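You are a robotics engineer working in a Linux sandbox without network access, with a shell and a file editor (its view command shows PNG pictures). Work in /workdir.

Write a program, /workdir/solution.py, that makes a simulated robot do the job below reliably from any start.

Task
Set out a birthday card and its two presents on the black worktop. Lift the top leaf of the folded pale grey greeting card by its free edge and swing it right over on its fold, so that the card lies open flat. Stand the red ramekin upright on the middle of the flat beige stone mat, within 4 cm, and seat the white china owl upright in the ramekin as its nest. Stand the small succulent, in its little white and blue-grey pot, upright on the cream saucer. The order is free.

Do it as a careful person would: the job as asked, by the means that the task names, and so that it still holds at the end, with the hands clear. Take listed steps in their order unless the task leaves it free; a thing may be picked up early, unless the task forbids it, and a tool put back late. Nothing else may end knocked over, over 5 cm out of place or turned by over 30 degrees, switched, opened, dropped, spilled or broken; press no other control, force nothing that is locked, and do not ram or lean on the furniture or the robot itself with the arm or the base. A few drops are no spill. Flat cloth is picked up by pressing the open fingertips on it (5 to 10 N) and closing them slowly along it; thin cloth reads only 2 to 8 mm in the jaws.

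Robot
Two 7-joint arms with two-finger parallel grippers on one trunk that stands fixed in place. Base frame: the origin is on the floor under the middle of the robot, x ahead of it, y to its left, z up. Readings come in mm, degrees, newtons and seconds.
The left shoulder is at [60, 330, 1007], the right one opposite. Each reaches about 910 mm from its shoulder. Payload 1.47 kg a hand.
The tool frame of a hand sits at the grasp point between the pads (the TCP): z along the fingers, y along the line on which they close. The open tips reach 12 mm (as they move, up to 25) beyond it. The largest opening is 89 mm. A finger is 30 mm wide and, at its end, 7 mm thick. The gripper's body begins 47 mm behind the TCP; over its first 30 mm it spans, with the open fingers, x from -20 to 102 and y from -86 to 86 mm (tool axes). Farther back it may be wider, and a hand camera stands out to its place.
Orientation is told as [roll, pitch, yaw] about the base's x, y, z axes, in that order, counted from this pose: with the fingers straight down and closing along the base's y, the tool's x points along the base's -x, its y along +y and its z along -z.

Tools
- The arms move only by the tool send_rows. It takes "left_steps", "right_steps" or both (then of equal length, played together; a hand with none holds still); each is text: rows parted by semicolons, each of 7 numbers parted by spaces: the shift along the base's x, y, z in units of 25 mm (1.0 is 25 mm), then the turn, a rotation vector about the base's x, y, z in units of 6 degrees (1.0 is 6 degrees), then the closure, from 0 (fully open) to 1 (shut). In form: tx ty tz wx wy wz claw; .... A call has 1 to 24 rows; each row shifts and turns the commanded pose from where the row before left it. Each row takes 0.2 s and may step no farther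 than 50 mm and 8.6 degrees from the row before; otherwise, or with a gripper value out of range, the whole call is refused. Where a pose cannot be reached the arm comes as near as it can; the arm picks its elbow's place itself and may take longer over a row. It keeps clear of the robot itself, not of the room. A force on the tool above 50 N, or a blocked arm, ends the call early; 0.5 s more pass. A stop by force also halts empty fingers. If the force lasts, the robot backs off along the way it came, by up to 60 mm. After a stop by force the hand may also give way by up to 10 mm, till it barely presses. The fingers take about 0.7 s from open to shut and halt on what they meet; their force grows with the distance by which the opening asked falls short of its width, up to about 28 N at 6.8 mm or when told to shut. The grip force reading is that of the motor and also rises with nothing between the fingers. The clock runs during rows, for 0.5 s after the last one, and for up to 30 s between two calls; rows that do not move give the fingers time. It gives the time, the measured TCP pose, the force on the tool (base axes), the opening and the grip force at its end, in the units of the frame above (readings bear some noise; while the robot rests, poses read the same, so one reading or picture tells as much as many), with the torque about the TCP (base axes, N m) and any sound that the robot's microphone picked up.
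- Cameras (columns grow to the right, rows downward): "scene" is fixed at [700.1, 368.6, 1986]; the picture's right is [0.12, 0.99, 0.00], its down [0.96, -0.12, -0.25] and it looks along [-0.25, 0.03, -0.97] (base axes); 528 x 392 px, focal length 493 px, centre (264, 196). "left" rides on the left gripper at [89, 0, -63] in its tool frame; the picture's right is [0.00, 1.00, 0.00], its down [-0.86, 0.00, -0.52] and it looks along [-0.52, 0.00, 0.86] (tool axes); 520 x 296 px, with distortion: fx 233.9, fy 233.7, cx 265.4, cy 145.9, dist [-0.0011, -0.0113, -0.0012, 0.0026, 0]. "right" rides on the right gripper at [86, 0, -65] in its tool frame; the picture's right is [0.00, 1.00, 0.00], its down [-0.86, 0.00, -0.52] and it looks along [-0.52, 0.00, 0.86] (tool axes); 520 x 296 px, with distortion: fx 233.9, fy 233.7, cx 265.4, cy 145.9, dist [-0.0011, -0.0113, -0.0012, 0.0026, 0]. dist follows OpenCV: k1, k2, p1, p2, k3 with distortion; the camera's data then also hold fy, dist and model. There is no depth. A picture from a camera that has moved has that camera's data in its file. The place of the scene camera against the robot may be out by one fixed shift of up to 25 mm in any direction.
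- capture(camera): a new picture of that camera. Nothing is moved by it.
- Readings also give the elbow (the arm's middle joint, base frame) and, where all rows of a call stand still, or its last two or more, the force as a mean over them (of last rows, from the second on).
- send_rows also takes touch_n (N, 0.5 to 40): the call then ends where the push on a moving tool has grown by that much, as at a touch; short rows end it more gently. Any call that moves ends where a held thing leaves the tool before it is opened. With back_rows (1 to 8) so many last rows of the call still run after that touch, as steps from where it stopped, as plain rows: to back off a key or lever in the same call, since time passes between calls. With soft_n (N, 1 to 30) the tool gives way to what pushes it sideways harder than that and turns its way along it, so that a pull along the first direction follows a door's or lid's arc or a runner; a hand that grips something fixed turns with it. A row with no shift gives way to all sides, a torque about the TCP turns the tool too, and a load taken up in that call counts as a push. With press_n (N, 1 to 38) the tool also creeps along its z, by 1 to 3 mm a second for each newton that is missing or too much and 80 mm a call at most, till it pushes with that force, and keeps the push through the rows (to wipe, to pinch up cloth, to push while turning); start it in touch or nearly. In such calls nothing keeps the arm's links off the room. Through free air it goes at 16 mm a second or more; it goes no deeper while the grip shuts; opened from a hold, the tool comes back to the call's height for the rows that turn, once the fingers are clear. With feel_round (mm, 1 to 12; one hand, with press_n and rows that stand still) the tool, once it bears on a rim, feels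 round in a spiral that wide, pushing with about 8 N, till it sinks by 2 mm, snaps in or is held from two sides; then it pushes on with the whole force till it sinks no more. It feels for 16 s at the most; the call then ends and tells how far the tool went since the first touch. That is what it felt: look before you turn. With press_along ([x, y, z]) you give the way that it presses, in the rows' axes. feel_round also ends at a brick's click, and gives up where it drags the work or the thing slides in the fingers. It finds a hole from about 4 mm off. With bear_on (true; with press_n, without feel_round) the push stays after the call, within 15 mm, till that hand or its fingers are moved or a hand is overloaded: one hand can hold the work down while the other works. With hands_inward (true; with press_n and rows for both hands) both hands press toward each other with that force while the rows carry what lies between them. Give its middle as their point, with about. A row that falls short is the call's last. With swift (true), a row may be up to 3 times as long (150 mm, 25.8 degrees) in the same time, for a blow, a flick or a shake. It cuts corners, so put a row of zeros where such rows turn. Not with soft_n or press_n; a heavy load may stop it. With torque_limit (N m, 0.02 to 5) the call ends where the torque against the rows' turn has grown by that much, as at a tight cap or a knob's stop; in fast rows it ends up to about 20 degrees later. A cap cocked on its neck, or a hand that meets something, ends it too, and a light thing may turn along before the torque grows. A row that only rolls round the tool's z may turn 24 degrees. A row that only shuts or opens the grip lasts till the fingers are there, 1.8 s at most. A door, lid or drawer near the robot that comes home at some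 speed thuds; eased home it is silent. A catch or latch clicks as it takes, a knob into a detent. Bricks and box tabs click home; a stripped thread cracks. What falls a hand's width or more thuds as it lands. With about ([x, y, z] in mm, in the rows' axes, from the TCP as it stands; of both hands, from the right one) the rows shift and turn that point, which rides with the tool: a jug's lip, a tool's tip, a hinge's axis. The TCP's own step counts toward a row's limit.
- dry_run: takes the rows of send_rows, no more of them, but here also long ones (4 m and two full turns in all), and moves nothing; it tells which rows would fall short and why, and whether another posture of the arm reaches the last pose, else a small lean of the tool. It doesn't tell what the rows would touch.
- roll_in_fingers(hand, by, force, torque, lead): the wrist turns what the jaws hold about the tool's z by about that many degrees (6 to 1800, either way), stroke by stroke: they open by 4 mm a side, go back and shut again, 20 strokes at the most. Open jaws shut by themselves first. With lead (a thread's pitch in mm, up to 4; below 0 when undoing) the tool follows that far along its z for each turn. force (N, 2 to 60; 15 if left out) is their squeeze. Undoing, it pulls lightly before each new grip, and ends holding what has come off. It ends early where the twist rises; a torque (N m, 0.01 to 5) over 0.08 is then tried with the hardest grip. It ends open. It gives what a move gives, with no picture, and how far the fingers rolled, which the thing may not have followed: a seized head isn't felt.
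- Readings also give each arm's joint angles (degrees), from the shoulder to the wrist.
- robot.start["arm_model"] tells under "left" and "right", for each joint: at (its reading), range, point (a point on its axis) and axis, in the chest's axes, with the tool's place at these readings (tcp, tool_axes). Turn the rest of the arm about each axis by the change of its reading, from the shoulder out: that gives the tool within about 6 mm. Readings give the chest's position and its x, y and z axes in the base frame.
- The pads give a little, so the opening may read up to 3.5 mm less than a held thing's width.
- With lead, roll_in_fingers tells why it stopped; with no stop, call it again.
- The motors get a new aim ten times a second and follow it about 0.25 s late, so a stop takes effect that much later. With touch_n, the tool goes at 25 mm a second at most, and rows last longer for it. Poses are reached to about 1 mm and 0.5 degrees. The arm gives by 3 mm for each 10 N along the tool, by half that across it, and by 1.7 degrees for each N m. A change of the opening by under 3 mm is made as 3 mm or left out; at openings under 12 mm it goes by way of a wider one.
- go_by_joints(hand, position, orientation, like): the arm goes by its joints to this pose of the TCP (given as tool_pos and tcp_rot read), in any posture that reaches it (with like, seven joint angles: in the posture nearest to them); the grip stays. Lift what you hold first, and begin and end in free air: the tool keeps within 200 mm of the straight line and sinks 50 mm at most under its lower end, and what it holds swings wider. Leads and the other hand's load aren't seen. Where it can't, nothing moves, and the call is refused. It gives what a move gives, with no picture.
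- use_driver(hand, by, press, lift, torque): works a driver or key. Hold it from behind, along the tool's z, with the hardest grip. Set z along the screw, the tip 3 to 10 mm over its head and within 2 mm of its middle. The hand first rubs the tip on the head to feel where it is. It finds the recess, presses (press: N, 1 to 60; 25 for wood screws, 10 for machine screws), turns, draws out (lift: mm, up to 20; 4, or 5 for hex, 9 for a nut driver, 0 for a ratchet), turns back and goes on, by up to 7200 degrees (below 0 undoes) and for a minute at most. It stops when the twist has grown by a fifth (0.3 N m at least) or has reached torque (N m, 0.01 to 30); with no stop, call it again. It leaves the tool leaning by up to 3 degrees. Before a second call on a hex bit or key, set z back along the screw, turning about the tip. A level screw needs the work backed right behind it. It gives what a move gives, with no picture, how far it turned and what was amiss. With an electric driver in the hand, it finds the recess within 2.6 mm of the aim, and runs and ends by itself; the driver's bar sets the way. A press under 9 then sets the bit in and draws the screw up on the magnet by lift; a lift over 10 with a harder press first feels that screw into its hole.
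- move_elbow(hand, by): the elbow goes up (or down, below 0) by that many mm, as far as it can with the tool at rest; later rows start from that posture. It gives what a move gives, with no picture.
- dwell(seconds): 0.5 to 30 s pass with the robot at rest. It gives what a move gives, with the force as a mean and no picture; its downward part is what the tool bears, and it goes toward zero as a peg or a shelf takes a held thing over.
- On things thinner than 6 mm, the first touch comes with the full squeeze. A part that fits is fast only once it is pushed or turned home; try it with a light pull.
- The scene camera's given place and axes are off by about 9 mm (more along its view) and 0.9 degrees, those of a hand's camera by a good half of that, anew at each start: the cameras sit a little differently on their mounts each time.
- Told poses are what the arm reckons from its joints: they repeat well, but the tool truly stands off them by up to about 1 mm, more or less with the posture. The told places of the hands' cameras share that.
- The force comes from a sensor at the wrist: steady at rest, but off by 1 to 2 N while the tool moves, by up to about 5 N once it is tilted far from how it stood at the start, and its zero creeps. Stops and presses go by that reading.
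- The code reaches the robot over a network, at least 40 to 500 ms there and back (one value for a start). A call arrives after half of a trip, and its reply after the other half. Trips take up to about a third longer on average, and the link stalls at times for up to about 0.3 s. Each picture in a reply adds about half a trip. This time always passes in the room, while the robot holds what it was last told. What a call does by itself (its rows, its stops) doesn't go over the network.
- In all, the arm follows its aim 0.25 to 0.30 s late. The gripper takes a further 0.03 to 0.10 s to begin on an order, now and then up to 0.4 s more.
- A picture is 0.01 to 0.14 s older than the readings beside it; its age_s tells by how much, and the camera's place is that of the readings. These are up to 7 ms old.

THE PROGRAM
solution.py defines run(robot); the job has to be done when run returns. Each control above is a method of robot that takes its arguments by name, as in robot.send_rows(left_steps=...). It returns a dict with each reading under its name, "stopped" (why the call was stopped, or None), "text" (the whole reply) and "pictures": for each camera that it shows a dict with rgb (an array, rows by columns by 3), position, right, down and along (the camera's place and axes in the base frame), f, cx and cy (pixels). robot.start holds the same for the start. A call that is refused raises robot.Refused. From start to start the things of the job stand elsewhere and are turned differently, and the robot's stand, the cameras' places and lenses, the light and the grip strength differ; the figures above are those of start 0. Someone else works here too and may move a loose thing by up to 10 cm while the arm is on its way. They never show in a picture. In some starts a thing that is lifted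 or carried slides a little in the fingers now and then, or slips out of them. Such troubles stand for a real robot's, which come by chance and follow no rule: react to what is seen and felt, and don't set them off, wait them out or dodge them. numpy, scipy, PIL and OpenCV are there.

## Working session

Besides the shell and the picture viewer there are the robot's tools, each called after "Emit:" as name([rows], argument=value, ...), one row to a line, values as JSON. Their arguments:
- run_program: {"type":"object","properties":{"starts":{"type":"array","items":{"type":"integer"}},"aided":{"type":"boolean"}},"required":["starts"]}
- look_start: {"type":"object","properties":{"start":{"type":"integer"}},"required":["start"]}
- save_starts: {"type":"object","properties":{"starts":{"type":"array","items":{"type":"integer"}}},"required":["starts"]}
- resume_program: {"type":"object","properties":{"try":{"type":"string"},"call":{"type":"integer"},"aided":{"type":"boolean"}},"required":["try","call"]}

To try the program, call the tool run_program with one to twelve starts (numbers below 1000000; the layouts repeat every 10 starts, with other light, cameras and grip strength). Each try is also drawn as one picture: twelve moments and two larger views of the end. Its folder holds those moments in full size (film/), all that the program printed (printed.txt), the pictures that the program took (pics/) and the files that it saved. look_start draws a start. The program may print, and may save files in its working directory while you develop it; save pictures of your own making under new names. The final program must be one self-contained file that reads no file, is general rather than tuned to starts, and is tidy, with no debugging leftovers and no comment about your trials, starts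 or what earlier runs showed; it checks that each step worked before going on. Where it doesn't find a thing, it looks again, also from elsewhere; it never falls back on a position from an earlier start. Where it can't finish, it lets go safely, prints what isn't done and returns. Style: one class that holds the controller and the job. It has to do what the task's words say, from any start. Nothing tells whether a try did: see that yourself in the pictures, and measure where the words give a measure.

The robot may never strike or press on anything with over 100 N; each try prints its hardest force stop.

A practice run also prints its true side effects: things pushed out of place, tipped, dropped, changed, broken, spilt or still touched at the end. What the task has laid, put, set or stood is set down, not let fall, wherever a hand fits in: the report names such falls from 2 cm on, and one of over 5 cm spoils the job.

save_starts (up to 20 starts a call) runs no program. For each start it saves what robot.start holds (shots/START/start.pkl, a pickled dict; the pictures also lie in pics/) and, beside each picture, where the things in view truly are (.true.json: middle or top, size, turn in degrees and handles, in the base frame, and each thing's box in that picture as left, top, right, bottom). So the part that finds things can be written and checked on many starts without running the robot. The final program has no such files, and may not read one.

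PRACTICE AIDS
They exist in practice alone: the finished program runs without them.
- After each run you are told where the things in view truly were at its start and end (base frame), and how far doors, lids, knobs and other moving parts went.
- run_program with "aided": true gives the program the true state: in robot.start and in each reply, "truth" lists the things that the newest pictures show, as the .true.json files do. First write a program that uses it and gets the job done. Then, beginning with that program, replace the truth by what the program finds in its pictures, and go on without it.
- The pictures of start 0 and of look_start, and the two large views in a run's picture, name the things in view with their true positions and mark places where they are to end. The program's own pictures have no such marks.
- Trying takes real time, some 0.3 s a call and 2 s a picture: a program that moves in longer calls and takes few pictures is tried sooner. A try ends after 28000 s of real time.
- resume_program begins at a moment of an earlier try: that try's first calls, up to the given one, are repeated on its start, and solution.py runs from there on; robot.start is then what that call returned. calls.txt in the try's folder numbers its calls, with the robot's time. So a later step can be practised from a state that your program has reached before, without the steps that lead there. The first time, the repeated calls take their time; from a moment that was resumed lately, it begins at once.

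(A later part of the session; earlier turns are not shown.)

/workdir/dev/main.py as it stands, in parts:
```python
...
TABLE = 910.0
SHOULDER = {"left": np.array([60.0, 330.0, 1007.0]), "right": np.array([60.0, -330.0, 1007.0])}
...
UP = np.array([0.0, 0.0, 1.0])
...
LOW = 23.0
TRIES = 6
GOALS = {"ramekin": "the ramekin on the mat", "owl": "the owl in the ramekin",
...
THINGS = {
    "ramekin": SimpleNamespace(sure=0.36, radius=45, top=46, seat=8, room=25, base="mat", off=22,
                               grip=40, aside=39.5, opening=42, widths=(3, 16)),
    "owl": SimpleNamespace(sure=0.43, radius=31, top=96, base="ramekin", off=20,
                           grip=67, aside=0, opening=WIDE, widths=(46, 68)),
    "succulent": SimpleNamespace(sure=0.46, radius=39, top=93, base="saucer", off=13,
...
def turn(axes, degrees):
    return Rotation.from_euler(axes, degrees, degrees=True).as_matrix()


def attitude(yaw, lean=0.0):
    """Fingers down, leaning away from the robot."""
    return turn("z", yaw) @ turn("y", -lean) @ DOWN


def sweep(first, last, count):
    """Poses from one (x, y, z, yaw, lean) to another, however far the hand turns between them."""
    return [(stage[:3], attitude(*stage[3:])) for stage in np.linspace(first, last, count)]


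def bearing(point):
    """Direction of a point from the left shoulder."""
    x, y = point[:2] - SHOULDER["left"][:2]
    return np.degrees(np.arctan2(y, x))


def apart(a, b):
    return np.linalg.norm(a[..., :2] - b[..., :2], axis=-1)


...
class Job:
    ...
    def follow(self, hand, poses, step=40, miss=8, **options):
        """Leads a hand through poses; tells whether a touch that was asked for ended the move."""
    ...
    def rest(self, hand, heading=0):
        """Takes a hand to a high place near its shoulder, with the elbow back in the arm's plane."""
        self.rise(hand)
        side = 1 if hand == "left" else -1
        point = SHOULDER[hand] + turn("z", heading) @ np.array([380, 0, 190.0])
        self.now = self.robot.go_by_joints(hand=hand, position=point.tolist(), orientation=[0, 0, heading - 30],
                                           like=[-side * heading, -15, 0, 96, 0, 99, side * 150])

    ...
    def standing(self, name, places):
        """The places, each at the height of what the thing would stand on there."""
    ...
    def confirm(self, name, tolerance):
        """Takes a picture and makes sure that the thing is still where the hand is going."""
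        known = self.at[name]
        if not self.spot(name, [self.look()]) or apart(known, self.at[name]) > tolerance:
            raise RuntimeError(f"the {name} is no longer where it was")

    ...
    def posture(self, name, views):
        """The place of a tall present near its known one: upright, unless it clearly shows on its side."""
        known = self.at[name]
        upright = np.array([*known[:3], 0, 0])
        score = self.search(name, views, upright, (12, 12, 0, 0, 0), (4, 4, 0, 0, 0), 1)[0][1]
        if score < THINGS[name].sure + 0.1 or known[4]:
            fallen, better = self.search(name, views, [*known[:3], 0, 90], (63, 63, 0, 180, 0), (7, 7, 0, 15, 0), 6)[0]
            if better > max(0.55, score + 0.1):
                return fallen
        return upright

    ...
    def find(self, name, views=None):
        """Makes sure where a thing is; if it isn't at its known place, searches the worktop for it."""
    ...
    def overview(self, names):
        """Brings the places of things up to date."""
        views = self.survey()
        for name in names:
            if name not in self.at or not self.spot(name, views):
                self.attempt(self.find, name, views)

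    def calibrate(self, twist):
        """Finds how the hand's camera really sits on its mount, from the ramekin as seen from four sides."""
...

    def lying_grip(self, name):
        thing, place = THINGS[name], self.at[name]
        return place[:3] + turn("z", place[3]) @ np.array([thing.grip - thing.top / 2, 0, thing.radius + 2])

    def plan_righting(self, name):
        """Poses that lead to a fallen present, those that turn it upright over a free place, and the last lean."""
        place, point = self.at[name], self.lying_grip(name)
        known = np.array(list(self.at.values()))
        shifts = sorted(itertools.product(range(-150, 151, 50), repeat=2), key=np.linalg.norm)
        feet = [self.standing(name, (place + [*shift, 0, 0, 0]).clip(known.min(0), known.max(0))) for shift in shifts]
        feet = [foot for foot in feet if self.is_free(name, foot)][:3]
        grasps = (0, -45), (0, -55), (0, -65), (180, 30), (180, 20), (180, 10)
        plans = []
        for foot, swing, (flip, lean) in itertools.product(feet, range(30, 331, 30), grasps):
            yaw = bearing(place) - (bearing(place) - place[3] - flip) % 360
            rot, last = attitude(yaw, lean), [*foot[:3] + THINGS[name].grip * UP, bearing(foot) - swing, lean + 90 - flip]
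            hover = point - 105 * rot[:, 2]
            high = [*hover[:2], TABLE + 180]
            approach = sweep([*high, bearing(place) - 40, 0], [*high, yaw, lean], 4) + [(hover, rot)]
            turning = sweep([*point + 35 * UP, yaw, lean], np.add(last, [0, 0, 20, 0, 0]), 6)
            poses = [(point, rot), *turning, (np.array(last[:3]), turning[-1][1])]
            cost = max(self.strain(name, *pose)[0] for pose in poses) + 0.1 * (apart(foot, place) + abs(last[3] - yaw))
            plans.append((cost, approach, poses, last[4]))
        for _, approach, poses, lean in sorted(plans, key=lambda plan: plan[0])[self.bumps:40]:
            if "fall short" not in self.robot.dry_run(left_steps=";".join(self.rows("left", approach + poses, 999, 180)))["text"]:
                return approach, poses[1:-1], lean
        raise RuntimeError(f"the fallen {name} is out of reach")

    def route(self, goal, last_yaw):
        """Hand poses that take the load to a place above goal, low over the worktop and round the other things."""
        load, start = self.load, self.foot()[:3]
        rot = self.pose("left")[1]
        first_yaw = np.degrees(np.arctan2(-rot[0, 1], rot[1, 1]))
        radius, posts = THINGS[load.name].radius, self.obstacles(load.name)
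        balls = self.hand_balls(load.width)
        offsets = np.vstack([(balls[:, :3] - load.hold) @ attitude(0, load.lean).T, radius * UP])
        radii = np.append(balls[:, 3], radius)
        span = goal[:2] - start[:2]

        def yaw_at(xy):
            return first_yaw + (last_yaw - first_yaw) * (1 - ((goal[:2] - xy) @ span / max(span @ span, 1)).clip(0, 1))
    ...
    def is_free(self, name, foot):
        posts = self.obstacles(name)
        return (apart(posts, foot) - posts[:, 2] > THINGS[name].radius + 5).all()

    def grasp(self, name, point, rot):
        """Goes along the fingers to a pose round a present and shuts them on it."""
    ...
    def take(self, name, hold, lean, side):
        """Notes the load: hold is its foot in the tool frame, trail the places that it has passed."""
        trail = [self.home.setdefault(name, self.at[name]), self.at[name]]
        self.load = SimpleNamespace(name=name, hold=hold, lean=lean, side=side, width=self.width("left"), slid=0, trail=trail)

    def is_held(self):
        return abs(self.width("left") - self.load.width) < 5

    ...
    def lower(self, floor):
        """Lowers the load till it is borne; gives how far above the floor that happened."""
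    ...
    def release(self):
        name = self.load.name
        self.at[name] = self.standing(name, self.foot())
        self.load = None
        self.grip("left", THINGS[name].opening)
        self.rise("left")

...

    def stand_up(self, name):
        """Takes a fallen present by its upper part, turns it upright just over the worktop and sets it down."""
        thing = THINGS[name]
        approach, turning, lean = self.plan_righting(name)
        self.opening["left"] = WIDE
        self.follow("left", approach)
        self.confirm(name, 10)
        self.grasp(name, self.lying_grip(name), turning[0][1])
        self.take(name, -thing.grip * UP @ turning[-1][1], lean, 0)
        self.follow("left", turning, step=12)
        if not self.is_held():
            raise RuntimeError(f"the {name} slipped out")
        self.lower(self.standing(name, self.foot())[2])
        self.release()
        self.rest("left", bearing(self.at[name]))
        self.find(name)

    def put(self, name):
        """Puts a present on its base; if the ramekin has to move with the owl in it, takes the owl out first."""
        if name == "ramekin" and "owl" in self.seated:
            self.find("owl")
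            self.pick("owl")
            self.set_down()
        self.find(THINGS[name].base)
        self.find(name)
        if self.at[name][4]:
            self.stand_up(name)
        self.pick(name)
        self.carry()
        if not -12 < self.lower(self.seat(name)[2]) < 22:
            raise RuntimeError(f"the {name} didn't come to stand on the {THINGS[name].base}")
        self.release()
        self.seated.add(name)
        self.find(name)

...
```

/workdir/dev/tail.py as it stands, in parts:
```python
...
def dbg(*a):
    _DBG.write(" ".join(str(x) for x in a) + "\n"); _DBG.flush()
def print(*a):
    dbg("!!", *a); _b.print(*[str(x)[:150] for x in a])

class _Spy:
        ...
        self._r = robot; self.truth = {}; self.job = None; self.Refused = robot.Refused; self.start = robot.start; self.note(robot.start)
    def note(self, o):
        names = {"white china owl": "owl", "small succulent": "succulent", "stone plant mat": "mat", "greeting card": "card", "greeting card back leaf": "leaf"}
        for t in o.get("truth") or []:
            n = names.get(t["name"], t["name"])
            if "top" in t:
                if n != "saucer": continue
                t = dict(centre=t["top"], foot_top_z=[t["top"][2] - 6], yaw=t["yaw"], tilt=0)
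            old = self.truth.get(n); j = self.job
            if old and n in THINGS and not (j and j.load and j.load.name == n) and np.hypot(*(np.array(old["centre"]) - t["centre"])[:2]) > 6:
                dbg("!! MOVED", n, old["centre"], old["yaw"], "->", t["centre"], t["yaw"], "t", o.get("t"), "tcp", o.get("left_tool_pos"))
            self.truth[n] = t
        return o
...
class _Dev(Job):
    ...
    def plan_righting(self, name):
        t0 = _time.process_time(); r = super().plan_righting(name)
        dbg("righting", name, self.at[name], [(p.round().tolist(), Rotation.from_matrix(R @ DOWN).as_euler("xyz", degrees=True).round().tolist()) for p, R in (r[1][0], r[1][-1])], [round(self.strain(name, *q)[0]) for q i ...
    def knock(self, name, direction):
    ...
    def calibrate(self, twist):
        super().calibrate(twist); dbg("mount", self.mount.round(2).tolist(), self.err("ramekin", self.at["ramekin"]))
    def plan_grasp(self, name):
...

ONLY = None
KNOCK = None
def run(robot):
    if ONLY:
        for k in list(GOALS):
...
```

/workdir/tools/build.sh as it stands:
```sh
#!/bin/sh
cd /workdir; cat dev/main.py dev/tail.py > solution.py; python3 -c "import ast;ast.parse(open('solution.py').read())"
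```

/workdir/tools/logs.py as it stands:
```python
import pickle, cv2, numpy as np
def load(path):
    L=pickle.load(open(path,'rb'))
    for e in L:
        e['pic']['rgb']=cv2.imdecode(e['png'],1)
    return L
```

```bash
cd /workdir; grep -v "spot" runs/016_start74/dbg.txt | cut -c1-230 | sed -n 1,75p
```

```text
#0 t=152.1 survey<find<calibrate<calibrate [ 353.7  256.9 1286.8] j3 7.3
#1 t=154.7 survey<find<calibrate<calibrate [ 340.6  443.4 1287. ] j3 -6.9
#2 t=157.2 survey<find<calibrate<calibrate [ 220.3  587.4 1286.9] j3 -19.9
    cand ramekin [([555.0, 205.0], 0.2), ([633.0, -146.0], 0.11), ([477.0, 172.0], 0.1)] err [ -14.9 -591.6   -8. ] !! BIG
    cand ramekin [([576.0, 804.0], 0.58), ([576.0, 804.0], 0.58), ([576.0, 804.0], 0.58)] err [ 6.5  6.9 -8. ] !! BIG
    cand ramekin [([576.0, 796.0], 0.53), ([576.0, 796.0], 0.53), ([576.0, 796.0], 0.53)] err [ 6.1 -1.  -8. ] !! BIG
    cand ramekin [([576.0, 804.0], 0.58), ([576.0, 796.0], 0.53), ([555.0, 205.0], 0.2)] err [ 6.5  6.9 -8. ] !! BIG
#3 t=163.2 view<inspect<find<calibrate [ 511.8  776.  1103.9] j3 -24.1
#4 t=166.5 view<calibrate<calibrate<attempt [ 567.5  668.7 1114.9] j3 -22.4
#5 t=169.6 view<calibrate<calibrate<attempt [ 557.5  815.9 1083.1] j3 -8.7
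#6 t=171.4 view<calibrate<calibrate<attempt [ 556.4  815.5 1082.6] j3 -8.7
#7 t=174.5 view<calibrate<calibrate<attempt [ 547.   787.4 1070. ] j3 -26.5
mount [-0.81, -2.47, 4.41, -0.2, 0.2, 0.33] err [-0.9 -1.5 -8. ] !! BIG
#8 t=179.6 survey<overview<overview<work [ 352.4  255.8 1287.5] j3 5.1
#9 t=183.0 survey<overview<overview<work [ 342.1  443.  1287.3] j3 -10.5
#10 t=185.6 survey<overview<overview<work [ 220.4  587.1 1287. ] j3 -21.0
    cand mat [([559.0, 784.0], 0.79), ([208.0, 238.0], 0.48), ([208.0, 259.0], 0.45)] err [-11.2 -14.2   0. ] !! BIG
#11 t=199.2 view<inspect<find<attempt [ 507.5  763.2 1089.5] j3 -24.5
    cand saucer [([512.0, 17.0], 0.87), ([552.0, -166.0], 0.27), ([388.0, 216.0], 0.25)] err [-12.6   4.1   0. ] !! BIG
#12 t=207.2 view<inspect<find<attempt [ 498.3   38.3 1102.4] j3 17.5
    cand succulent [([527.0, 212.0], 0.71), ([727.0, 541.0], 0.47), ([623.0, 642.0], 0.4)] err [-10.4   0.1   0.5] !! BIG
#13 t=211.2 view<inspect<find<attempt [ 506.9  226.9 1137.9] j3 6.4
    cand owl [([797.0, 454.0], 0.39), ([634.0, 659.0], 0.34), ([526.0, 203.0], 0.32)] err [ 151.4 -194.    18. ] !! BIG
#14 t=217.6 view<inspect<find<attempt [ 713.5  466.4 1122.1] j3 -6.3
#15 t=221.5 view<inspect<find<attempt [ 711.1  559.5 1081.7] j3 5.8
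#16 t=225.7 view<inspect<find<attempt [ 708.   497.  1111.2] j3 -3.5
#17 t=230.0 view<inspect<find<attempt [ 580.1  648.6 1134.3] j3 -16.0
    posture owl [639.6 643.4 910.  -75.9  90. ] 0.68 true {'name': 'white china owl', 'centre': [646.0, 648.0, 940.0], 'size': [62.0, 62.0, 96.0], 'yaw': -3.0, 'tilt': 93, 'foot_top_z': [901.0, 979.0]}
    cand card [([392.0, 134.0], 0.68), ([545.0, -70.0], 0.3), ([526.0, -77.0], 0.28)] err [-8.5  1.1  0.  -0.4  0.3] !! BIG
#18 t=239.4 view<inspect<find<attempt [ 385.6  206.8 1130.4] j3 10.3
#19 t=242.0 view<inspect<find<attempt [ 367.9  195.2 1130.6] j3 17.3
#20 t=248.4 view<inspect<find<put [ 511.7  772.8 1089.6] j3 -16.7
#21 t=251.2 view<inspect<find<put [ 517.4  774.7 1107.1] j3 -16.7
grasp ramekin (10, -1) [17.1 41.7 -2.5] [17.  41.4 -2.4]
#22 t=254.2 confirm<pick<put<attempt [ 543.7  754.6 1061.6] j3 -11.9
#23 t=260.5 confirm<grasp<pick<put [563.3 754.2 958.2] j3 -11.8
#24 t=264.1 watch_load<watch_load<carry<put [563.8 755.3 976.2] j3 -12.0
    load ramekin slid 0 h 24 err [-2.8  1.6 -0.6] tilt 2 w 8.8 F [-0.2, 0.2, -2.7]
#25 t=267.0 watch_load<watch_load<carry<put [562.3 754.5 978.4] j3 -12.1
    load ramekin slid 0 h 27 err [-3.4  0.9 -0.3] tilt 2 w 8.8 F [-0.3, 0.7, -2.7]
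    lower ramekin 2.8 err [-4.3  0.9  0.8] F [-0.2, 0.3, -1.9] w 8.4 tilt 3
#26 t=276.5 view<inspect<find<put [ 513.   772.6 1116. ] j3 -19.1
#27 t=281.1 survey<overview<overview<attempt [ 353.5  256.1 1286.8] j3 11.9
#28 t=283.7 survey<overview<overview<attempt [ 340.3  444.7 1287.5] j3 -2.6
#29 t=287.1 survey<overview<overview<attempt [ 221.8  586.2 1287. ] j3 -16.2
#30 t=291.8 view<inspect<find<put [ 509.7  761.9 1117.2] j3 -17.5
#31 t=294.9 view<inspect<find<put [ 580.5  630.5 1131.2] j3 -12.9
    posture owl [639.8 643.4 910.  -75.9  90. ] 0.68 true {'name': 'white china owl', 'centre': [646.0, 648.0, 940.0], 'size': [62.0, 62.0, 96.0], 'yaw': -3.0, 'tilt': 93, 'foot_top_z': [901.0, 979.0]}
    dry left hand would fall short: row 1, 2, 3, 4, 5, 6 (row 1: the arm is stretched; short by 7.0 mm and 1.0 degrees; another posture of the arm reaches the
    dry left hand would fall short: row 1, 2, 3, 4, 5 (row 1: the arm is stretched; short by 8.0 mm and 1.0 degrees; another posture of the arm reaches the la
    dry left hand would fall short: row 1, 2, 3, 4, 5, 6 (row 1: the arm is stretched; short by 7.0 mm and 1.0 degrees; another posture of the arm reaches the
    dry left hand would fall short: row 1, 2, 3, 4, 5 (row 1: the arm is stretched; short by 9.0 mm and 2.0 degrees; another posture of the arm reaches the la
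    dry left hand would fall short: row 1, 2, 3, 4, 5 (row 1: the arm is stretched; short by 8.0 mm and 1.0 degrees; another posture of the arm reaches the la
    dry left hand would fall short: row 1, 2, 3, 4, 5, 6 (row 1: the arm is stretched; short by 7.0 mm and 1.0 degrees; another posture of the arm reaches the
    dry left hand would fall short: row 1, 2, 3, 4, 5 (row 1: the arm is stretched; short by 8.0 mm and 1.0 degrees; another posture of the arm reaches the la
    dry left hand would fall short: row 1, 2, 3, 4, 5, 6, 7, 8, 9 (row 1: the arm is stretched; short by 12.0 mm and 2.0 degrees; another posture of the arm r
    dry left hand would fall short: row 1, 2, 3, 4, 5 (row 1: the arm is stretched; short by 9.0 mm and 2.0 degrees; another posture of the arm reaches the la
    dry left hand would fall short: row 1, 2, 3, 4, 5, 6, 7, 8, 9 (row 1: the arm is stretched; short by 12.0 mm and 2.0 degrees; another posture of the arm r
    dry left hand would fall short: row 1, 2, 3, 4, 5, 6 (row 1: the arm is stretched; short by 16.0 mm and 4.0 degrees; another posture of the arm reaches th
    dry left hand would fall short: row 1, 2, 3, 4, 5 (row 1: the arm is stretched; short by 16.0 mm and 4.0 degrees; another posture of the arm reaches the l
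    dry left hand would fall short: row 1, 2, 3, 4, 5, 6, 7, 8 (row 1: the arm is stretched; short by 14.0 mm and 3.0 degrees; another posture of the arm reac
    dry left hand would fall short: row 1, 2, 3, 4, 5 (row 1: the arm is stretched; short by 16.0 mm and 4.0 degrees; another posture of the arm reaches the l
    dry left hand would fall short: row 1, 2, 3, 4, 5 (row 1: the arm is stretched; short by 16.0 mm and 4.0 degrees; another posture of the arm reaches the l
    dry left hand would fall short: row 1, 2, 3, 4, 5 (row 1: the arm is stretched; short by 8.0 mm and 1.0 degrees; another posture of the arm reaches the la
    dry left hand would fall short: row 1, 2, 3, 4, 5 (row 1: the arm is stretched; short by 16.0 mm and 4.0 degrees; another posture of the arm reaches the l
    dry left hand would fall short: row 1, 2, 3, 4, 5 (row 1: the arm is stretched; short by 16.0 mm and 4.0 degrees; another posture of the arm reaches the l
    dry left hand would fall short: row 1, 2, 3, 4, 5, 6 (row 1: the arm is stretched; short by 7.0 mm and 1.0 degrees; another posture of the arm reaches the
    dry left hand would fall short: row 1, 2, 3, 4, 5, 6 (row 1: the arm is stretched; short by 7.0 mm and 1.0 degrees; another posture of the arm reaches the
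    dry left hand would fall short: row 1, 2, 3, 4, 5, 6 (row 1: the arm is stretched; short by 7.0 mm and 1.0 degrees; another posture of the arm reaches the
    dry left hand would fall short: row 1, 2, 3, 4, 5 (row 1: the arm is stretched; short by 16.0 mm and 4.0 degrees; another posture of the arm reaches the l
    dry left hand would fall short: row 1, 2, 3, 4, 5 (row 1: the arm is stretched; short by 16.0 mm and 4.0 degrees; another posture of the arm reaches the l
    dry left hand would fall short: row 1, 2, 3, 4, 5, 6 (row 1: the arm is stretched; short by 16.0 mm and 4.0 degrees; another posture of the arm reaches th
    dry left hand would fall short: row 1, 2, 3, 4, 5, 6, 7, 8 (row 1: the arm is stretched; short by 14.0 mm and 3.0 degrees; another posture of the arm reac
    dry left hand would fall short: row 1, 2, 3, 4, 5, 6, 7, 8, 9 (row 1: the arm is stretched; short by 12.0 mm and 2.0 degrees; another posture of the arm r
    dry left hand would fall short: row 1, 2, 3, 4, 5, 6, 7, 8 (row 1: the arm is stretched; short by 14.0 mm and 3.0 degrees; another posture of the arm reac
```

```bash
cd /workdir; grep -n -B14 -m1 "the card is no longer" runs/016_start74/dbg.txt | cut -c1-200
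```

```text
431-#71 t=565.7 survey<overview<overview<attempt [ 341.3  443.2 1287. ] j3 -12.3
432-#72 t=568.2 survey<overview<overview<attempt [ 220.5  586.9 1287.3] j3 -22.2
433-    spot ramekin seen 0.51 0.51 err [-7.4 -9.6  0. ] !! BIG  0.1s
434-    spot owl seen 0.66 0.66 err [-10.2 -11.4  18. ] !! BIG  0.1s
435-    spot succulent seen 0.55 0.58 err [-10.9   2.3  -0.5] !! BIG  0.3s
436-    spot saucer seen 0.69 0.69 err [-13.    3.6   0. ] !! BIG  0.0s
437-    spot mat seen 0.81 0.81 err [-11.6 -14.1   0. ] !! BIG  0.0s
438-    spot card seen 0.68 0.68 err [-9.   0.6  0.  -0.5 -0.4] !! BIG  0.0s
439-#73 t=573.6 view<inspect<find<open_card [ 385.6  206.  1130.8] j3 4.7
440-#74 t=576.5 view<inspect<find<open_card [ 366.2  194.6 1129.4] j3 10.7
441-    spot card seen 0.51 0.51 err [-5.1  4.9  0.  -0.6 -0.4]  0.6s
442-card [394.9 137.9 910.   -0.6  31.5] shift [-20.   4.   0.]
443-#75 t=582.4 confirm<raise_leaf<open_card<attempt [ 397.1  309.3 1016.6] j3 -24.2
444-    spot card seen 0.53 0.53 err [-3.4 -7.4  0.   0.6 -0.4] !! BIG !! JUMP 0.4s
445:!! Trouble: the card is no longer where it was
```

```bash
cd /workdir; python3 - <<'EOF'
s=open('dev/main.py').read()
def rep(a,b,n=1):
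    global s
    assert s.count(a)==n,(s.count(a),a)
    s=s.replace(a,b)
rep('''            hover = point - 105 * rot[:, 2]
            high = [*hover[:2], TABLE + 180]
            approach = sweep([*high, bearing(place) - 40, 0], [*high, yaw, lean], 4) + [(hover, rot)]
''','''            hover = point - 105 * rot[:, 2]
            approach = sweep([*near, bearing(place) - 40, 0], [*near, yaw, lean], 4)
            approach += [(np.array([*hover[:2], TABLE + 160]), rot), (hover, rot)]
''')
rep('''        plans = []
''','''        near = SHOULDER["left"] + turn("z", bearing(place)) @ np.array([440, 0, 90.0])
        plans = []
''')
open('dev/main.py','w').write(s)
t=open('dev/tail.py').read()
t=t.replace('''        super().calibrate(twist);''','''        if MOUNT: self.mount = np.array(MOUNT); self.overview(["mat", "ramekin"]); self.seated.add("ramekin"); return
        super().calibrate(twist);''')
t=t.replace('''KNOCK = None
''','''KNOCK = None
MOUNT = None
''')
open('dev/tail.py','w').write(t)
EOF
sh tools/build.sh; M=$(grep -m1 "^mount" runs/014_start74/dbg.txt | sed 's/mount \(\[[^]]*\]\).*/\1/'); echo $M; sed -i "s/^MOUNT = None/MOUNT = $M/; s/^ONLY = None/ONLY = ['owl']/; s/^TRIES = 6/TRIES = 2/" solution.py
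```

```text
[0.29, 3.39, 0.83, -0.03, -0.06, 0.59]
```

Emit:
resume_program(try="014_start74", call=76, aided=true)

```text
start 74: the program ran to its end; ended at 343 s after 90 calls; force stops 0; side effects: none; picture: runs/017_start74/film.png
truly, at the start (base frame, mm): greeting card back leaf middle [400.0, 195.0, 951.0], turned to 31.9 degrees (shut 0.0, open 180.0); ramekin middle [454.0, 468.0, 933.0], turned 129.0 degrees; stone plant mat middle [570.0, 798.0, 914.0], turned 15.0 degrees; white china owl middle [644.0, 514.0, 958.0], turned 93.0 degrees; ramekin top [454.0, 468.0, 918.0], turned 129.0 degrees; small succulent middle [537.0, 212.0, 956.0], turned -53.0 degrees; saucer top [525.0, 13.0, 916.0], turned -11.0 degrees; saucer middle [525.0, 13.0, 920.0], turned -11.0 degrees; greeting card middle [400.0, 207.0, 910.0], turned 0.0 degrees; front left hob knob middle [360.0, -205.0, 862.0], turned to 0.0 degrees (shut 0.0, open -270.0); rear left hob knob middle [360.0, -275.0, 862.0], turned to 0.0 degrees (shut 0.0, open -270.0)
truly, at the end (base frame, mm): greeting card back leaf middle [400.0, 207.0, 912.0], turned to -0.0 degrees (shut 0.0, open 180.0); ramekin middle [570.0, 797.0, 941.0], turned 128.0 degrees; stone plant mat middle [570.0, 798.0, 914.0], turned 15.0 degrees; white china owl middle [574.0, 798.0, 974.0], turned -109.0 degrees; small succulent middle [537.0, 212.0, 956.0], turned -53.0 degrees; saucer top [525.0, 13.0, 916.0], turned -11.0 degrees; greeting card middle [400.0, 207.0, 910.0], turned 0.0 degrees; scone middle [688.0, -318.0, 985.0]; scone middle [743.0, -383.0, 1064.0]; scone middle [729.0, -346.0, 1024.0]; rear right hob knob middle [360.0, -345.0, 862.0], turned to 0.0 degrees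 (shut 0.0, open -270.0); rear left hob knob middle [360.0, -275.0, 862.0], turned to 0.0 degrees (shut 0.0, open -270.0); front right hob knob middle [360.0, -415.0, 862.0], turned to 0.0 degrees (shut 0.0, open -270.0); scone middle [728.0, -386.0, 985.0]; front left hob knob middle [360.0, -205.0, 862.0], turned to 0.0 degrees (shut 0.0, open -270.0); scone middle [754.0, -424.0, 1024.0]
truly, parts that move: greeting card back leaf turns from 0 (shut) to 180 (open) degrees: 31.9 at the start, -0 to 31.9 on the way, -0 at the end; front left hob knob turns from 0 (shut) to -270 (open) degrees: 0 at the start, 0 to 0 on the way, 0 at the end; rear left hob knob turns from 0 (shut) to -270 (open) degrees: 0 at the start, 0 to 0 on the way, 0 at the end; rear right hob knob turns from 0 (shut) to -270 (open) degrees: 0 at the start, 0 to 0 on the way, 0 at the end; front right hob knob turns from 0 (shut) to -270 (open) degrees: 0 at the start, 0 to 0 on the way, 0 at the end; star lamp button slides from 0 (shut) to 4 (open) mm: -0 at the start, -0 to -0 on the way, -0 at the end
Trouble: stopped in row 4 (left hand): the arm was blocked (upper arm on something outside); the commanded pose is now the measured one
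All done.
```

```bash
cd /workdir; grep -v "spot\|cand" runs/017_start74/dbg.txt | cut -c1-260 | sed -n 12,75p; python3 - <<'EOF'
import sys; sys.path.insert(0,'tools')
from logs import load
L=load('runs/017_start74/log.pkl')
for i,e in enumerate(L):
    s=e['state']; print(i,e['tag'][:30],s['left_joint angles'],s['left_elbow'])
EOF
```

```text
#11 t=206.2 view<inspect<find<attempt [ 722.5  564.6 1081.3] j3 5.7
#12 t=210.2 view<inspect<find<attempt [ 720.3  501.8 1112.1] j3 -4.9
#13 t=213.8 view<inspect<find<attempt [ 587.3  657.5 1132.6] j3 -17.6
    posture owl [645.7 647.4 910.  -76.9  90. ] 0.73 true {'name': 'white china owl', 'centre': [646.0, 648.0, 940.0], 'size': [62.0, 62.0, 96.0], 'yaw': -3.0, 'tilt': 93, 'foot_top_z': [901.0, 979.0]}
#14 t=223.1 view<inspect<find<attempt [ 393.6  204.8 1130.7] j3 9.3
#15 t=226.0 view<inspect<find<attempt [ 374.   195.4 1129.3] j3 15.9
#16 t=230.9 view<inspect<find<put [ 505.2  769.8 1113. ] j3 -21.3
#17 t=233.2 view<inspect<find<put [ 591.   639.3 1131.6] j3 -16.2
    posture owl [645.7 647.4 910.  -76.9  90. ] 0.73 true {'name': 'white china owl', 'centre': [646.0, 648.0, 940.0], 'size': [62.0, 62.0, 96.0], 'yaw': -3.0, 'tilt': 93, 'foot_top_z': [901.0, 979.0]}
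    dry every row is in reach
righting owl [645.7 647.2 910.  -77.   90. ] [([650.0, 629.0, 978.0], [-0.0, -10.0, 103.0]), ([646.0, 647.0, 997.0], [-0.0, 80.0, -92.0])] [62, 66, 0, 0, 0, 0] 1.7s
#18 t=247.6 confirm<stand_up<put<attempt [ 653.6  611.2 1046.5] j3 -17.7
#19 t=253.9 confirm<grasp<stand_up<put [651.9 629.8 944.5] j3 -19.8
!! Trouble: stopped in row 4 (left hand): the arm was blocked (upper arm on something outside); the commanded pose is now the measured one
#20 t=265.7 watch_load<watch_load<set_down<let_go [645.7 644.1 994.3] j3 -91.9
    load owl slid 0 h 18 err [ -5.1 -10.2   5.6] !! BIG tilt 6 w 55.6 F [-0.5, 0.5, -1.7]
    lower owl 7.0 err [ -4.6 -10.    5. ] !! BIG F [-0.3, 0.5, -0.2] w 55.6 tilt 6
#21 t=279.1 survey<overview<overview<attempt [ 354.9  257.5 1286.6] j3 7.7
#22 t=282.6 survey<overview<overview<attempt [ 340.2  442.5 1286.8] j3 -6.1
#23 t=285.1 survey<overview<overview<attempt [ 221.3  587.1 1287.3] j3 -21.2
#24 t=290.1 view<inspect<find<put [ 505.1  770.8 1110.4] j3 -26.3
#25 t=292.7 view<inspect<find<put [ 597.2  638.1 1133.8] j3 -20.9
grasp owl (20, 0) [ 0.2 70.4 -1.9] [23.3 32.7 -2.5]
#26 t=295.1 confirm<pick<put<attempt [ 618.5  646.2 1077.6] j3 -18.3
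#27 t=301.2 confirm<grasp<pick<put [654.2 647.3 974.7] j3 -16.7
#28 t=305.5 watch_load<watch_load<carry<put [654.5 647.5 998. ] j3 -17.2
    load owl slid 0 h 23 err [2.3 0.4 0.3] tilt 0 w 56.4 F [0.1, 0.1, -2.4]
#29 t=309.1 watch_load<watch_load<carry<put [ 608.2  727.  1046.2] j3 -18.5
    load owl slid 0 h 72 err [0.6 0.1 0.5] tilt 4 w 56.4 F [-0.2, 0.2, -2.3]
#30 t=312.2 watch_load<watch_load<carry<put [ 570.   798.5 1046.6] j3 -18.6
    load owl slid 0 h 72 err [0.9 0.4 0.9] tilt 4 w 56.4 F [-0.1, 0.1, -2.0]
    lower owl 1.5 err [-0.2  0.4  0.5] F [0.1, 0.3, -0.4] w 56.4 tilt 4
#31 t=322.4 view<inspect<find<put [ 505.   772.1 1142.5] j3 -27.0
    posture owl [ 598.8  808.9  918.  -169.7   90. ] 0.62 true {'name': 'white china owl', 'centre': [574.0, 798.0, 974.0], 'size': [62.0, 62.0, 96.0], 'yaw': -109.0, 'tilt': 0, 'foot_top_z': [926.0, 1022.0]}
#32 t=325.8 view<inspect<find<put [ 470.4  851.4 1090.7] j3 -15.7
#33 t=331.4 survey<overview<overview<attempt [ 353.3  256.5 1287.9] j3 24.3
#34 t=334.0 survey<overview<overview<attempt [ 340.9  442.9 1286.9] j3 10.3
#35 t=336.7 survey<overview<overview<attempt [ 220.   587.7 1287. ] j3 -4.5
!! All done.
END t 342.4 pictures 36 cpu 37
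0 survey<overview<overview<calib [2.2, -19.8, 7.3, 81.3, 3.2, 116.1, 161.6] [10.2, 325.0, 1300.0]
1 survey<overview<overview<calib [-12.0, -19.2, -6.8, 80.8, -2.0, 116.6, 167.6] [12.9, 326.0, 1301.2]
2 survey<overview<overview<calib [-25.8, -21.4, -19.9, 81.1, -7.9, 116.7, 174.7] [-3.0, 319.1, 1298.0]
3 view<inspect<find<attempt [-30.8, 28.2, -23.3, 63.1, 15.5, 82.2, 150.9] [205.1, 441.0, 1242.1]
4 view<inspect<find<attempt [-29.2, 20.9, -23.6, 72.7, 15.7, 75.0, 149.6] [180.1, 420.9, 1263.0]
5 survey<overview<overview<work [-0.6, -19.6, 9.0, 80.7, 4.1, 116.4, 160.7] [10.0, 320.9, 1300.0]
6 survey<overview<overview<work [-14.7, -19.1, -5.3, 80.6, -1.0, 116.5, 167.1] [14.1, 323.0, 1301.1]
7 survey<overview<overview<work [-25.7, -21.2, -20.2, 80.9, -7.8, 117.0, 174.4] [-2.1, 320.0, 1298.1]
8 view<inspect<find<attempt [-5.1, 17.6, 48.7, 78.4, -13.5, 89.5, 167.9] [185.0, 301.2, 1275.8]
9 view<inspect<find<attempt [9.2, -0.6, 3.4, 89.2, 0.1, 91.4, 158.9] [107.8, 319.2, 1301.2]
10 view<inspect<find<attempt [-10.1, 31.7, -8.5, 54.5, 13.6, 76.6, 152.1] [254.1, 371.9, 1229.1]
11 view<inspect<find<attempt [-34.5, 46.9, 5.7, 40.6, 35.7, 86.1, 98.4] [269.1, 467.0, 1168.9]
12 view<inspect<find<attempt [-17.3, 29.6, -4.9, 60.3, 21.3, 73.1, 130.6] [240.0, 391.1, 1236.2]
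13 view<inspect<find<attempt [-22.7, 26.8, -17.6, 57.2, 12.7, 88.3, 152.8] [217.1, 412.8, 1246.0]
14 view<inspect<find<attempt [8.6, -22.5, 9.3, 111.8, 3.1, 90.4, 117.3] [-5.1, 331.0, 1298.0]
15 view<inspect<find<attempt [1.2, -26.4, 15.9, 114.3, 7.0, 91.0, 155.9] [-25.0, 317.0, 1292.1]
16 view<inspect<find<put [-31.3, 21.3, -21.3, 70.7, 14.9, 76.6, 150.5] [179.9, 425.0, 1261.8]
17 view<inspect<find<put [-21.1, 24.2, -16.2, 61.1, 11.2, 86.5, 153.1] [210.1, 403.9, 1253.8]
18 confirm<stand_up<put<attempt [-13.9, 43.1, -17.7, 44.1, 2.3, 91.7, -103.7] [286.0, 401.9, 1186.9]
19 confirm<grasp<stand_up<put [-11.5, 41.0, -19.8, 65.4, 3.3, 72.9, -104.5] [281.0, 393.1, 1196.0]
20 watch_load<watch_load<set_down [46.3, 91.3, -91.9, 105.5, 42.7, 26.8, 49.9] [300.0, 154.0, 1002.1]
21 survey<overview<overview<attem [1.3, -19.0, 7.7, 80.5, 3.5, 116.8, 161.4] [14.0, 323.8, 1301.2]
22 survey<overview<overview<attem [-12.7, -19.8, -6.1, 81.5, -1.7, 116.0, 167.5] [9.9, 323.9, 1299.9]
23 survey<overview<overview<attem [-23.9, -21.2, -21.2, 80.5, -8.3, 117.2, 175.5] [-3.0, 323.0, 1297.8]
24 view<inspect<find<put [-27.6, 21.6, -26.3, 71.5, 16.9, 76.0, 148.9] [184.1, 421.1, 1261.9]
25 view<inspect<find<put [-18.3, 26.3, -20.9, 58.2, 13.9, 88.0, 152.0] [219.1, 402.0, 1248.1]
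26 confirm<pick<put<attempt [-19.1, 20.6, -18.3, 78.7, 20.1, 66.6, 137.1] [195.9, 395.1, 1264.1]
27 confirm<grasp<pick<put [-18.4, 28.8, -16.7, 83.3, 23.6, 54.2, 134.7] [231.0, 403.0, 1239.1]
28 watch_load<watch_load<carry<pu [-18.3, 28.2, -17.2, 80.6, 22.9, 57.6, 135.8] [228.0, 401.9, 1242.0]
29 watch_load<watch_load<carry<pu [-27.7, 30.1, -18.5, 69.7, 25.2, 68.4, 128.2] [220.9, 433.0, 1235.0]
30 watch_load<watch_load<carry<pu [-37.0, 37.2, -18.6, 57.9, 27.9, 75.5, 122.3] [223.0, 474.0, 1210.1]
31 view<inspect<find<put [-29.2, 24.0, -27.0, 62.8, 18.5, 82.5, 149.3] [190.0, 429.9, 1256.1]
32 view<inspect<find<put [-55.8, 33.8, -15.7, 60.4, 48.8, 85.8, 89.2] [163.1, 508.2, 1222.1]
33 survey<overview<overview<attem [-26.9, -22.3, 24.3, 80.4, 11.3, 117.9, 152.8] [9.8, 280.0, 1295.9]
34 survey<overview<overview<attem [-39.1, -19.7, 10.3, 81.0, 5.0, 116.5, 159.8] [27.0, 290.9, 1300.0]
35 survey<overview<overview<attem [-51.7, -18.9, -4.5, 80.6, -1.1, 116.6, 166.8] [28.0, 296.9, 1300.9]
```

View /workdir/runs/017_start74/film.png

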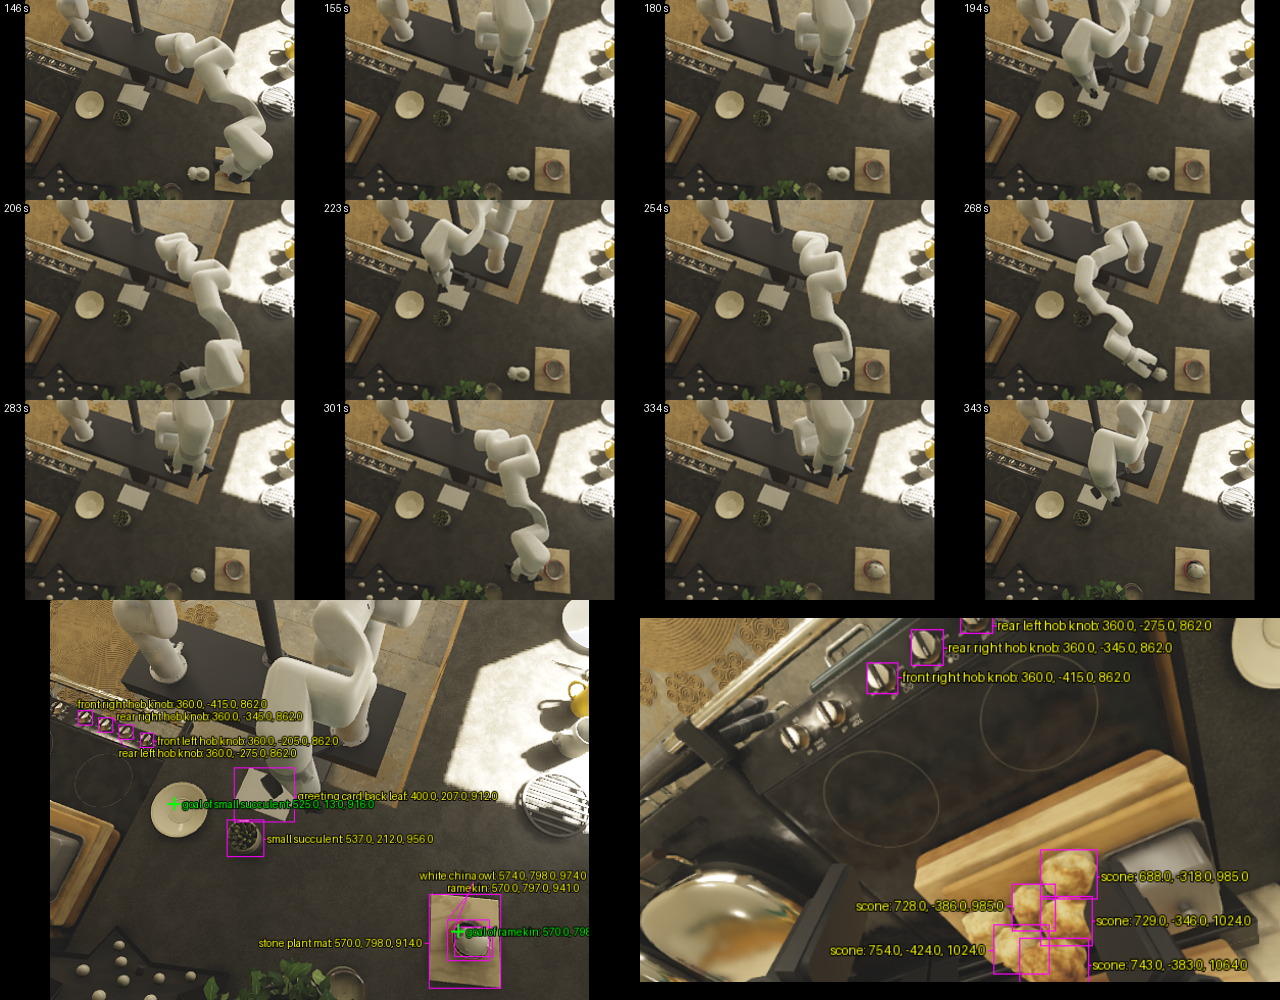

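```bash
cd /workdir; python3 - <<'EOF'
s=open('dev/main.py').read()
def rep(a,b,n=1):
    global s
    assert s.count(a)==n,(s.count(a),a)
    s=s.replace(a,b)
a=s.index('    def lying_grip(self'); b=s.index('    def route(self')
s=s[:a]+'''    def plan_righting(self, name):
        """How to take a fallen present by its upper part and turn it upright over a free place.

        If its foot points so that no such grasp is in reach, the plan only turns it round for a second go.
        """
        thing, place = THINGS[name], self.at[name]
        axis = turn("z", place[3])[:, 0]
        point = place[:3] + (thing.radius + 2) * UP + (thing.grip - thing.top / 2) * axis
        near = SHOULDER["left"] + turn("z", bearing(place)) @ np.array([440, 0, 90.0])
        known = np.array(list(self.at.values()))
        shifts = sorted(itertools.product(range(-150, 151, 50), repeat=2), key=np.linalg.norm)
        feet = [self.standing(name, (place + [*shift, 0, 0, 0]).clip(known.min(0), known.max(0))) for shift in shifts]
        feet = [foot for foot in feet if self.is_free(name, foot)][:5]
        plans = []
        for foot, aim, flip, (slant, rise) in itertools.product(feet, (30, 60, 90, 270, 300, 330), (0, 180),
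                                                                ((38, 90), (45, 90), (55, 90), (0, 0), (-20, 0))):
            sign = 1 if flip else -1
            first = bearing(place) - (bearing(place) - place[3] - flip) % 360, sign * slant
            last = bearing(foot) - (aim + flip + 180 - 2 * rise) % 360, sign * (slant - rise)
            rot, end = attitude(*first), attitude(*last)
            hold = (-thing.grip * axis if rise else place[:3] - point) @ rot
            hover, goal = point - 90 * rot[:, 2], foot[:3] - end @ hold
            approach = sweep([*near, bearing(place) - 40, 0], [*near, *first], 4)
            approach += [(np.array([*hover[:2], TABLE + 150]), rot), (hover, rot)]
            poses = [(point, rot), *sweep([*point + 35 * UP, *first], [*goal + 20 * UP, *last], 7), (goal, end)]
            strain = max(self.strain(name, *pose)[0] for pose in poses[::2])
            cost = strain - rise + 0.1 * (apart(foot, place) + abs(last[0] - first[0])) + 0.2 * (not rise) * min(aim, 360 - aim)
            if strain < 110:
                plans.append(SimpleNamespace(cost=cost, approach=approach, poses=poses, hold=hold, lean=last[1]))
        for plan in sorted(plans, key=lambda plan: plan.cost)[:40]:
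            rows = self.rows("left", plan.approach + plan.poses, 999, 180)
            if "fall short" not in self.robot.dry_run(left_steps=";".join(rows))["text"]:
                return plan
        raise RuntimeError(f"the fallen {name} is out of reach")

'''+s[b:]
a=s.index('    def stand_up(self'); b=s.index('    def put(self')
s=s[:a]+'''    def stand_up(self, name):
        """Turns a fallen present upright just over the worktop, with the elbow kept high, and sets it down."""
        plan = self.plan_righting(name)
        self.follow("left", plan.approach)
        self.confirm(name, 10)
        self.grasp(name, *plan.poses[0])
        self.take(name, plan.hold, plan.lean, 0)
        for pose in plan.poses[1:-1]:
            self.now = self.robot.move_elbow(hand="left", by=100)
            if self.follow("left", [pose], step=12, touch_n=12) or not self.is_held():
                raise RuntimeError(f"the {name} can't be turned upright")
        self.lower(self.standing(name, self.foot())[2])
        self.release()
        self.rest("left", bearing(self.at[name]))
        self.find(name)

'''+s[b:]
rep('''            if better > max(0.55, score + 0.1):
''','''            nested = "ramekin" in self.at and apart(fallen, self.at["ramekin"]) < 65
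            if better > max(0.55, score + 0.1) and not nested:
''')
open('dev/main.py','w').write(s)
t=open('dev/tail.py').read()
t=t.replace('''for p, R in (r[1][0], r[1][-1])], [round(self.strain(name, *q)[0]) for q in r[1]]''','''for p, R in (r.poses[0], r.poses[-1])], [round(self.strain(name, *q)[0]) for q in r.poses]''')
t=t.replace('''    def note(self, o):
''','''    def note(self, o):
        if o.get("left_elbow") and min(o["left_elbow"][2], o["right_elbow"][2]) < 1150 or self.job and self.job.load and self.job.at[self.job.load.name][4]:
            dbg("    elbow", o["left_elbow"], o["right_elbow"], o["left_joint angles"], o["left_tcp_rot"], o["left_force"], o["left_grip_width"])
''')
open('dev/tail.py','w').write(t)
EOF
sh tools/build.sh; M=$(grep -m1 "^mount" runs/014_start74/dbg.txt | sed 's/mount \(\[[^]]*\]\).*/\1/'); echo $M; sed -i "s/^MOUNT = None/MOUNT = $M/; s/^ONLY = None/ONLY = ['owl']/; s/^TRIES = 6/TRIES = 2/" solution.py; python3 tools/show.py runs/017_start74 18 19 31 32
```

```text
[0.29, 3.39, 0.83, -0.03, -0.06, 0.59]
```

Emit:
resume_program(try="014_start74", call=76, aided=true)

```text
start 74: the program ran to its end; ended at 288 s after 63 calls; force stops 1, the hardest at 50 N; side effects: ivy tipped; owl tipped; ivy was pushed out of place; candle was pushed out of place; ivy is still touched; picture: runs/018_start74/film.png
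truly, at the start (base frame, mm): greeting card back leaf middle [400.0, 195.0, 951.0], turned to 31.9 degrees (shut 0.0, open 180.0); ramekin middle [454.0, 468.0, 933.0], turned 129.0 degrees; stone plant mat middle [570.0, 798.0, 914.0], turned 15.0 degrees; white china owl middle [644.0, 514.0, 958.0], turned 93.0 degrees; ramekin top [454.0, 468.0, 918.0], turned 129.0 degrees; small succulent middle [537.0, 212.0, 956.0], turned -53.0 degrees; saucer top [525.0, 13.0, 916.0], turned -11.0 degrees; saucer middle [525.0, 13.0, 920.0], turned -11.0 degrees; greeting card middle [400.0, 207.0, 910.0], turned 0.0 degrees; front left hob knob middle [360.0, -205.0, 862.0], turned to 0.0 degrees (shut 0.0, open -270.0); rear left hob knob middle [360.0, -275.0, 862.0], turned to 0.0 degrees (shut 0.0, open -270.0)
truly, at the end (base frame, mm): greeting card back leaf middle [400.0, 195.0, 951.0], turned to 31.9 degrees (shut 0.0, open 180.0); ramekin middle [570.0, 797.0, 941.0], turned 128.0 degrees; stone plant mat middle [570.0, 798.0, 914.0], turned 15.0 degrees; white china owl middle [646.0, 648.0, 940.0], turned -3.0 degrees; ramekin top [570.0, 797.0, 926.0], turned 128.0 degrees; small succulent middle [537.0, 212.0, 956.0], turned -53.0 degrees; saucer top [525.0, 13.0, 916.0], turned -11.0 degrees; ivy in a canvas pot middle [569.0, 397.0, 1234.0], turned -72.0 degrees; greeting card middle [400.0, 207.0, 910.0], turned 0.0 degrees; scone middle [688.0, -318.0, 985.0]; scone middle [743.0, -383.0, 1064.0]; scone middle [729.0, -346.0, 1024.0]; rear right hob knob middle [360.0, -345.0, 862.0], turned to 0.0 degrees (shut 0.0, open -270.0); rear left hob knob middle [360.0, -275.0, 862.0], turned to 0.0 degrees (shut 0.0, open -270.0); front right hob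 knob middle [360.0, -415.0, 862.0], turned to 0.0 degrees (shut 0.0, open -270.0); scone middle [728.0, -386.0, 985.0]
truly, parts that move: greeting card back leaf turns from 0 (shut) to 180 (open) degrees: 31.9 at the start, 31.9 to 31.9 on the way, 31.9 at the end; front left hob knob turns from 0 (shut) to -270 (open) degrees: 0 at the start, 0 to 0 on the way, 0 at the end; rear left hob knob turns from 0 (shut) to -270 (open) degrees: 0 at the start, 0 to 0 on the way, 0 at the end; rear right hob knob turns from 0 (shut) to -270 (open) degrees: 0 at the start, 0 to 0 on the way, 0 at the end; front right hob knob turns from 0 (shut) to -270 (open) degrees: 0 at the start, 0 to 0 on the way, 0 at the end
Trouble: stopped in row 1 (left hand): the force on the tool passed its limit at 50 N (the readings are from after the stop); the commanded pose is now the mea
Trouble: the left hand fell short
Not done: the owl in the ramekin
```

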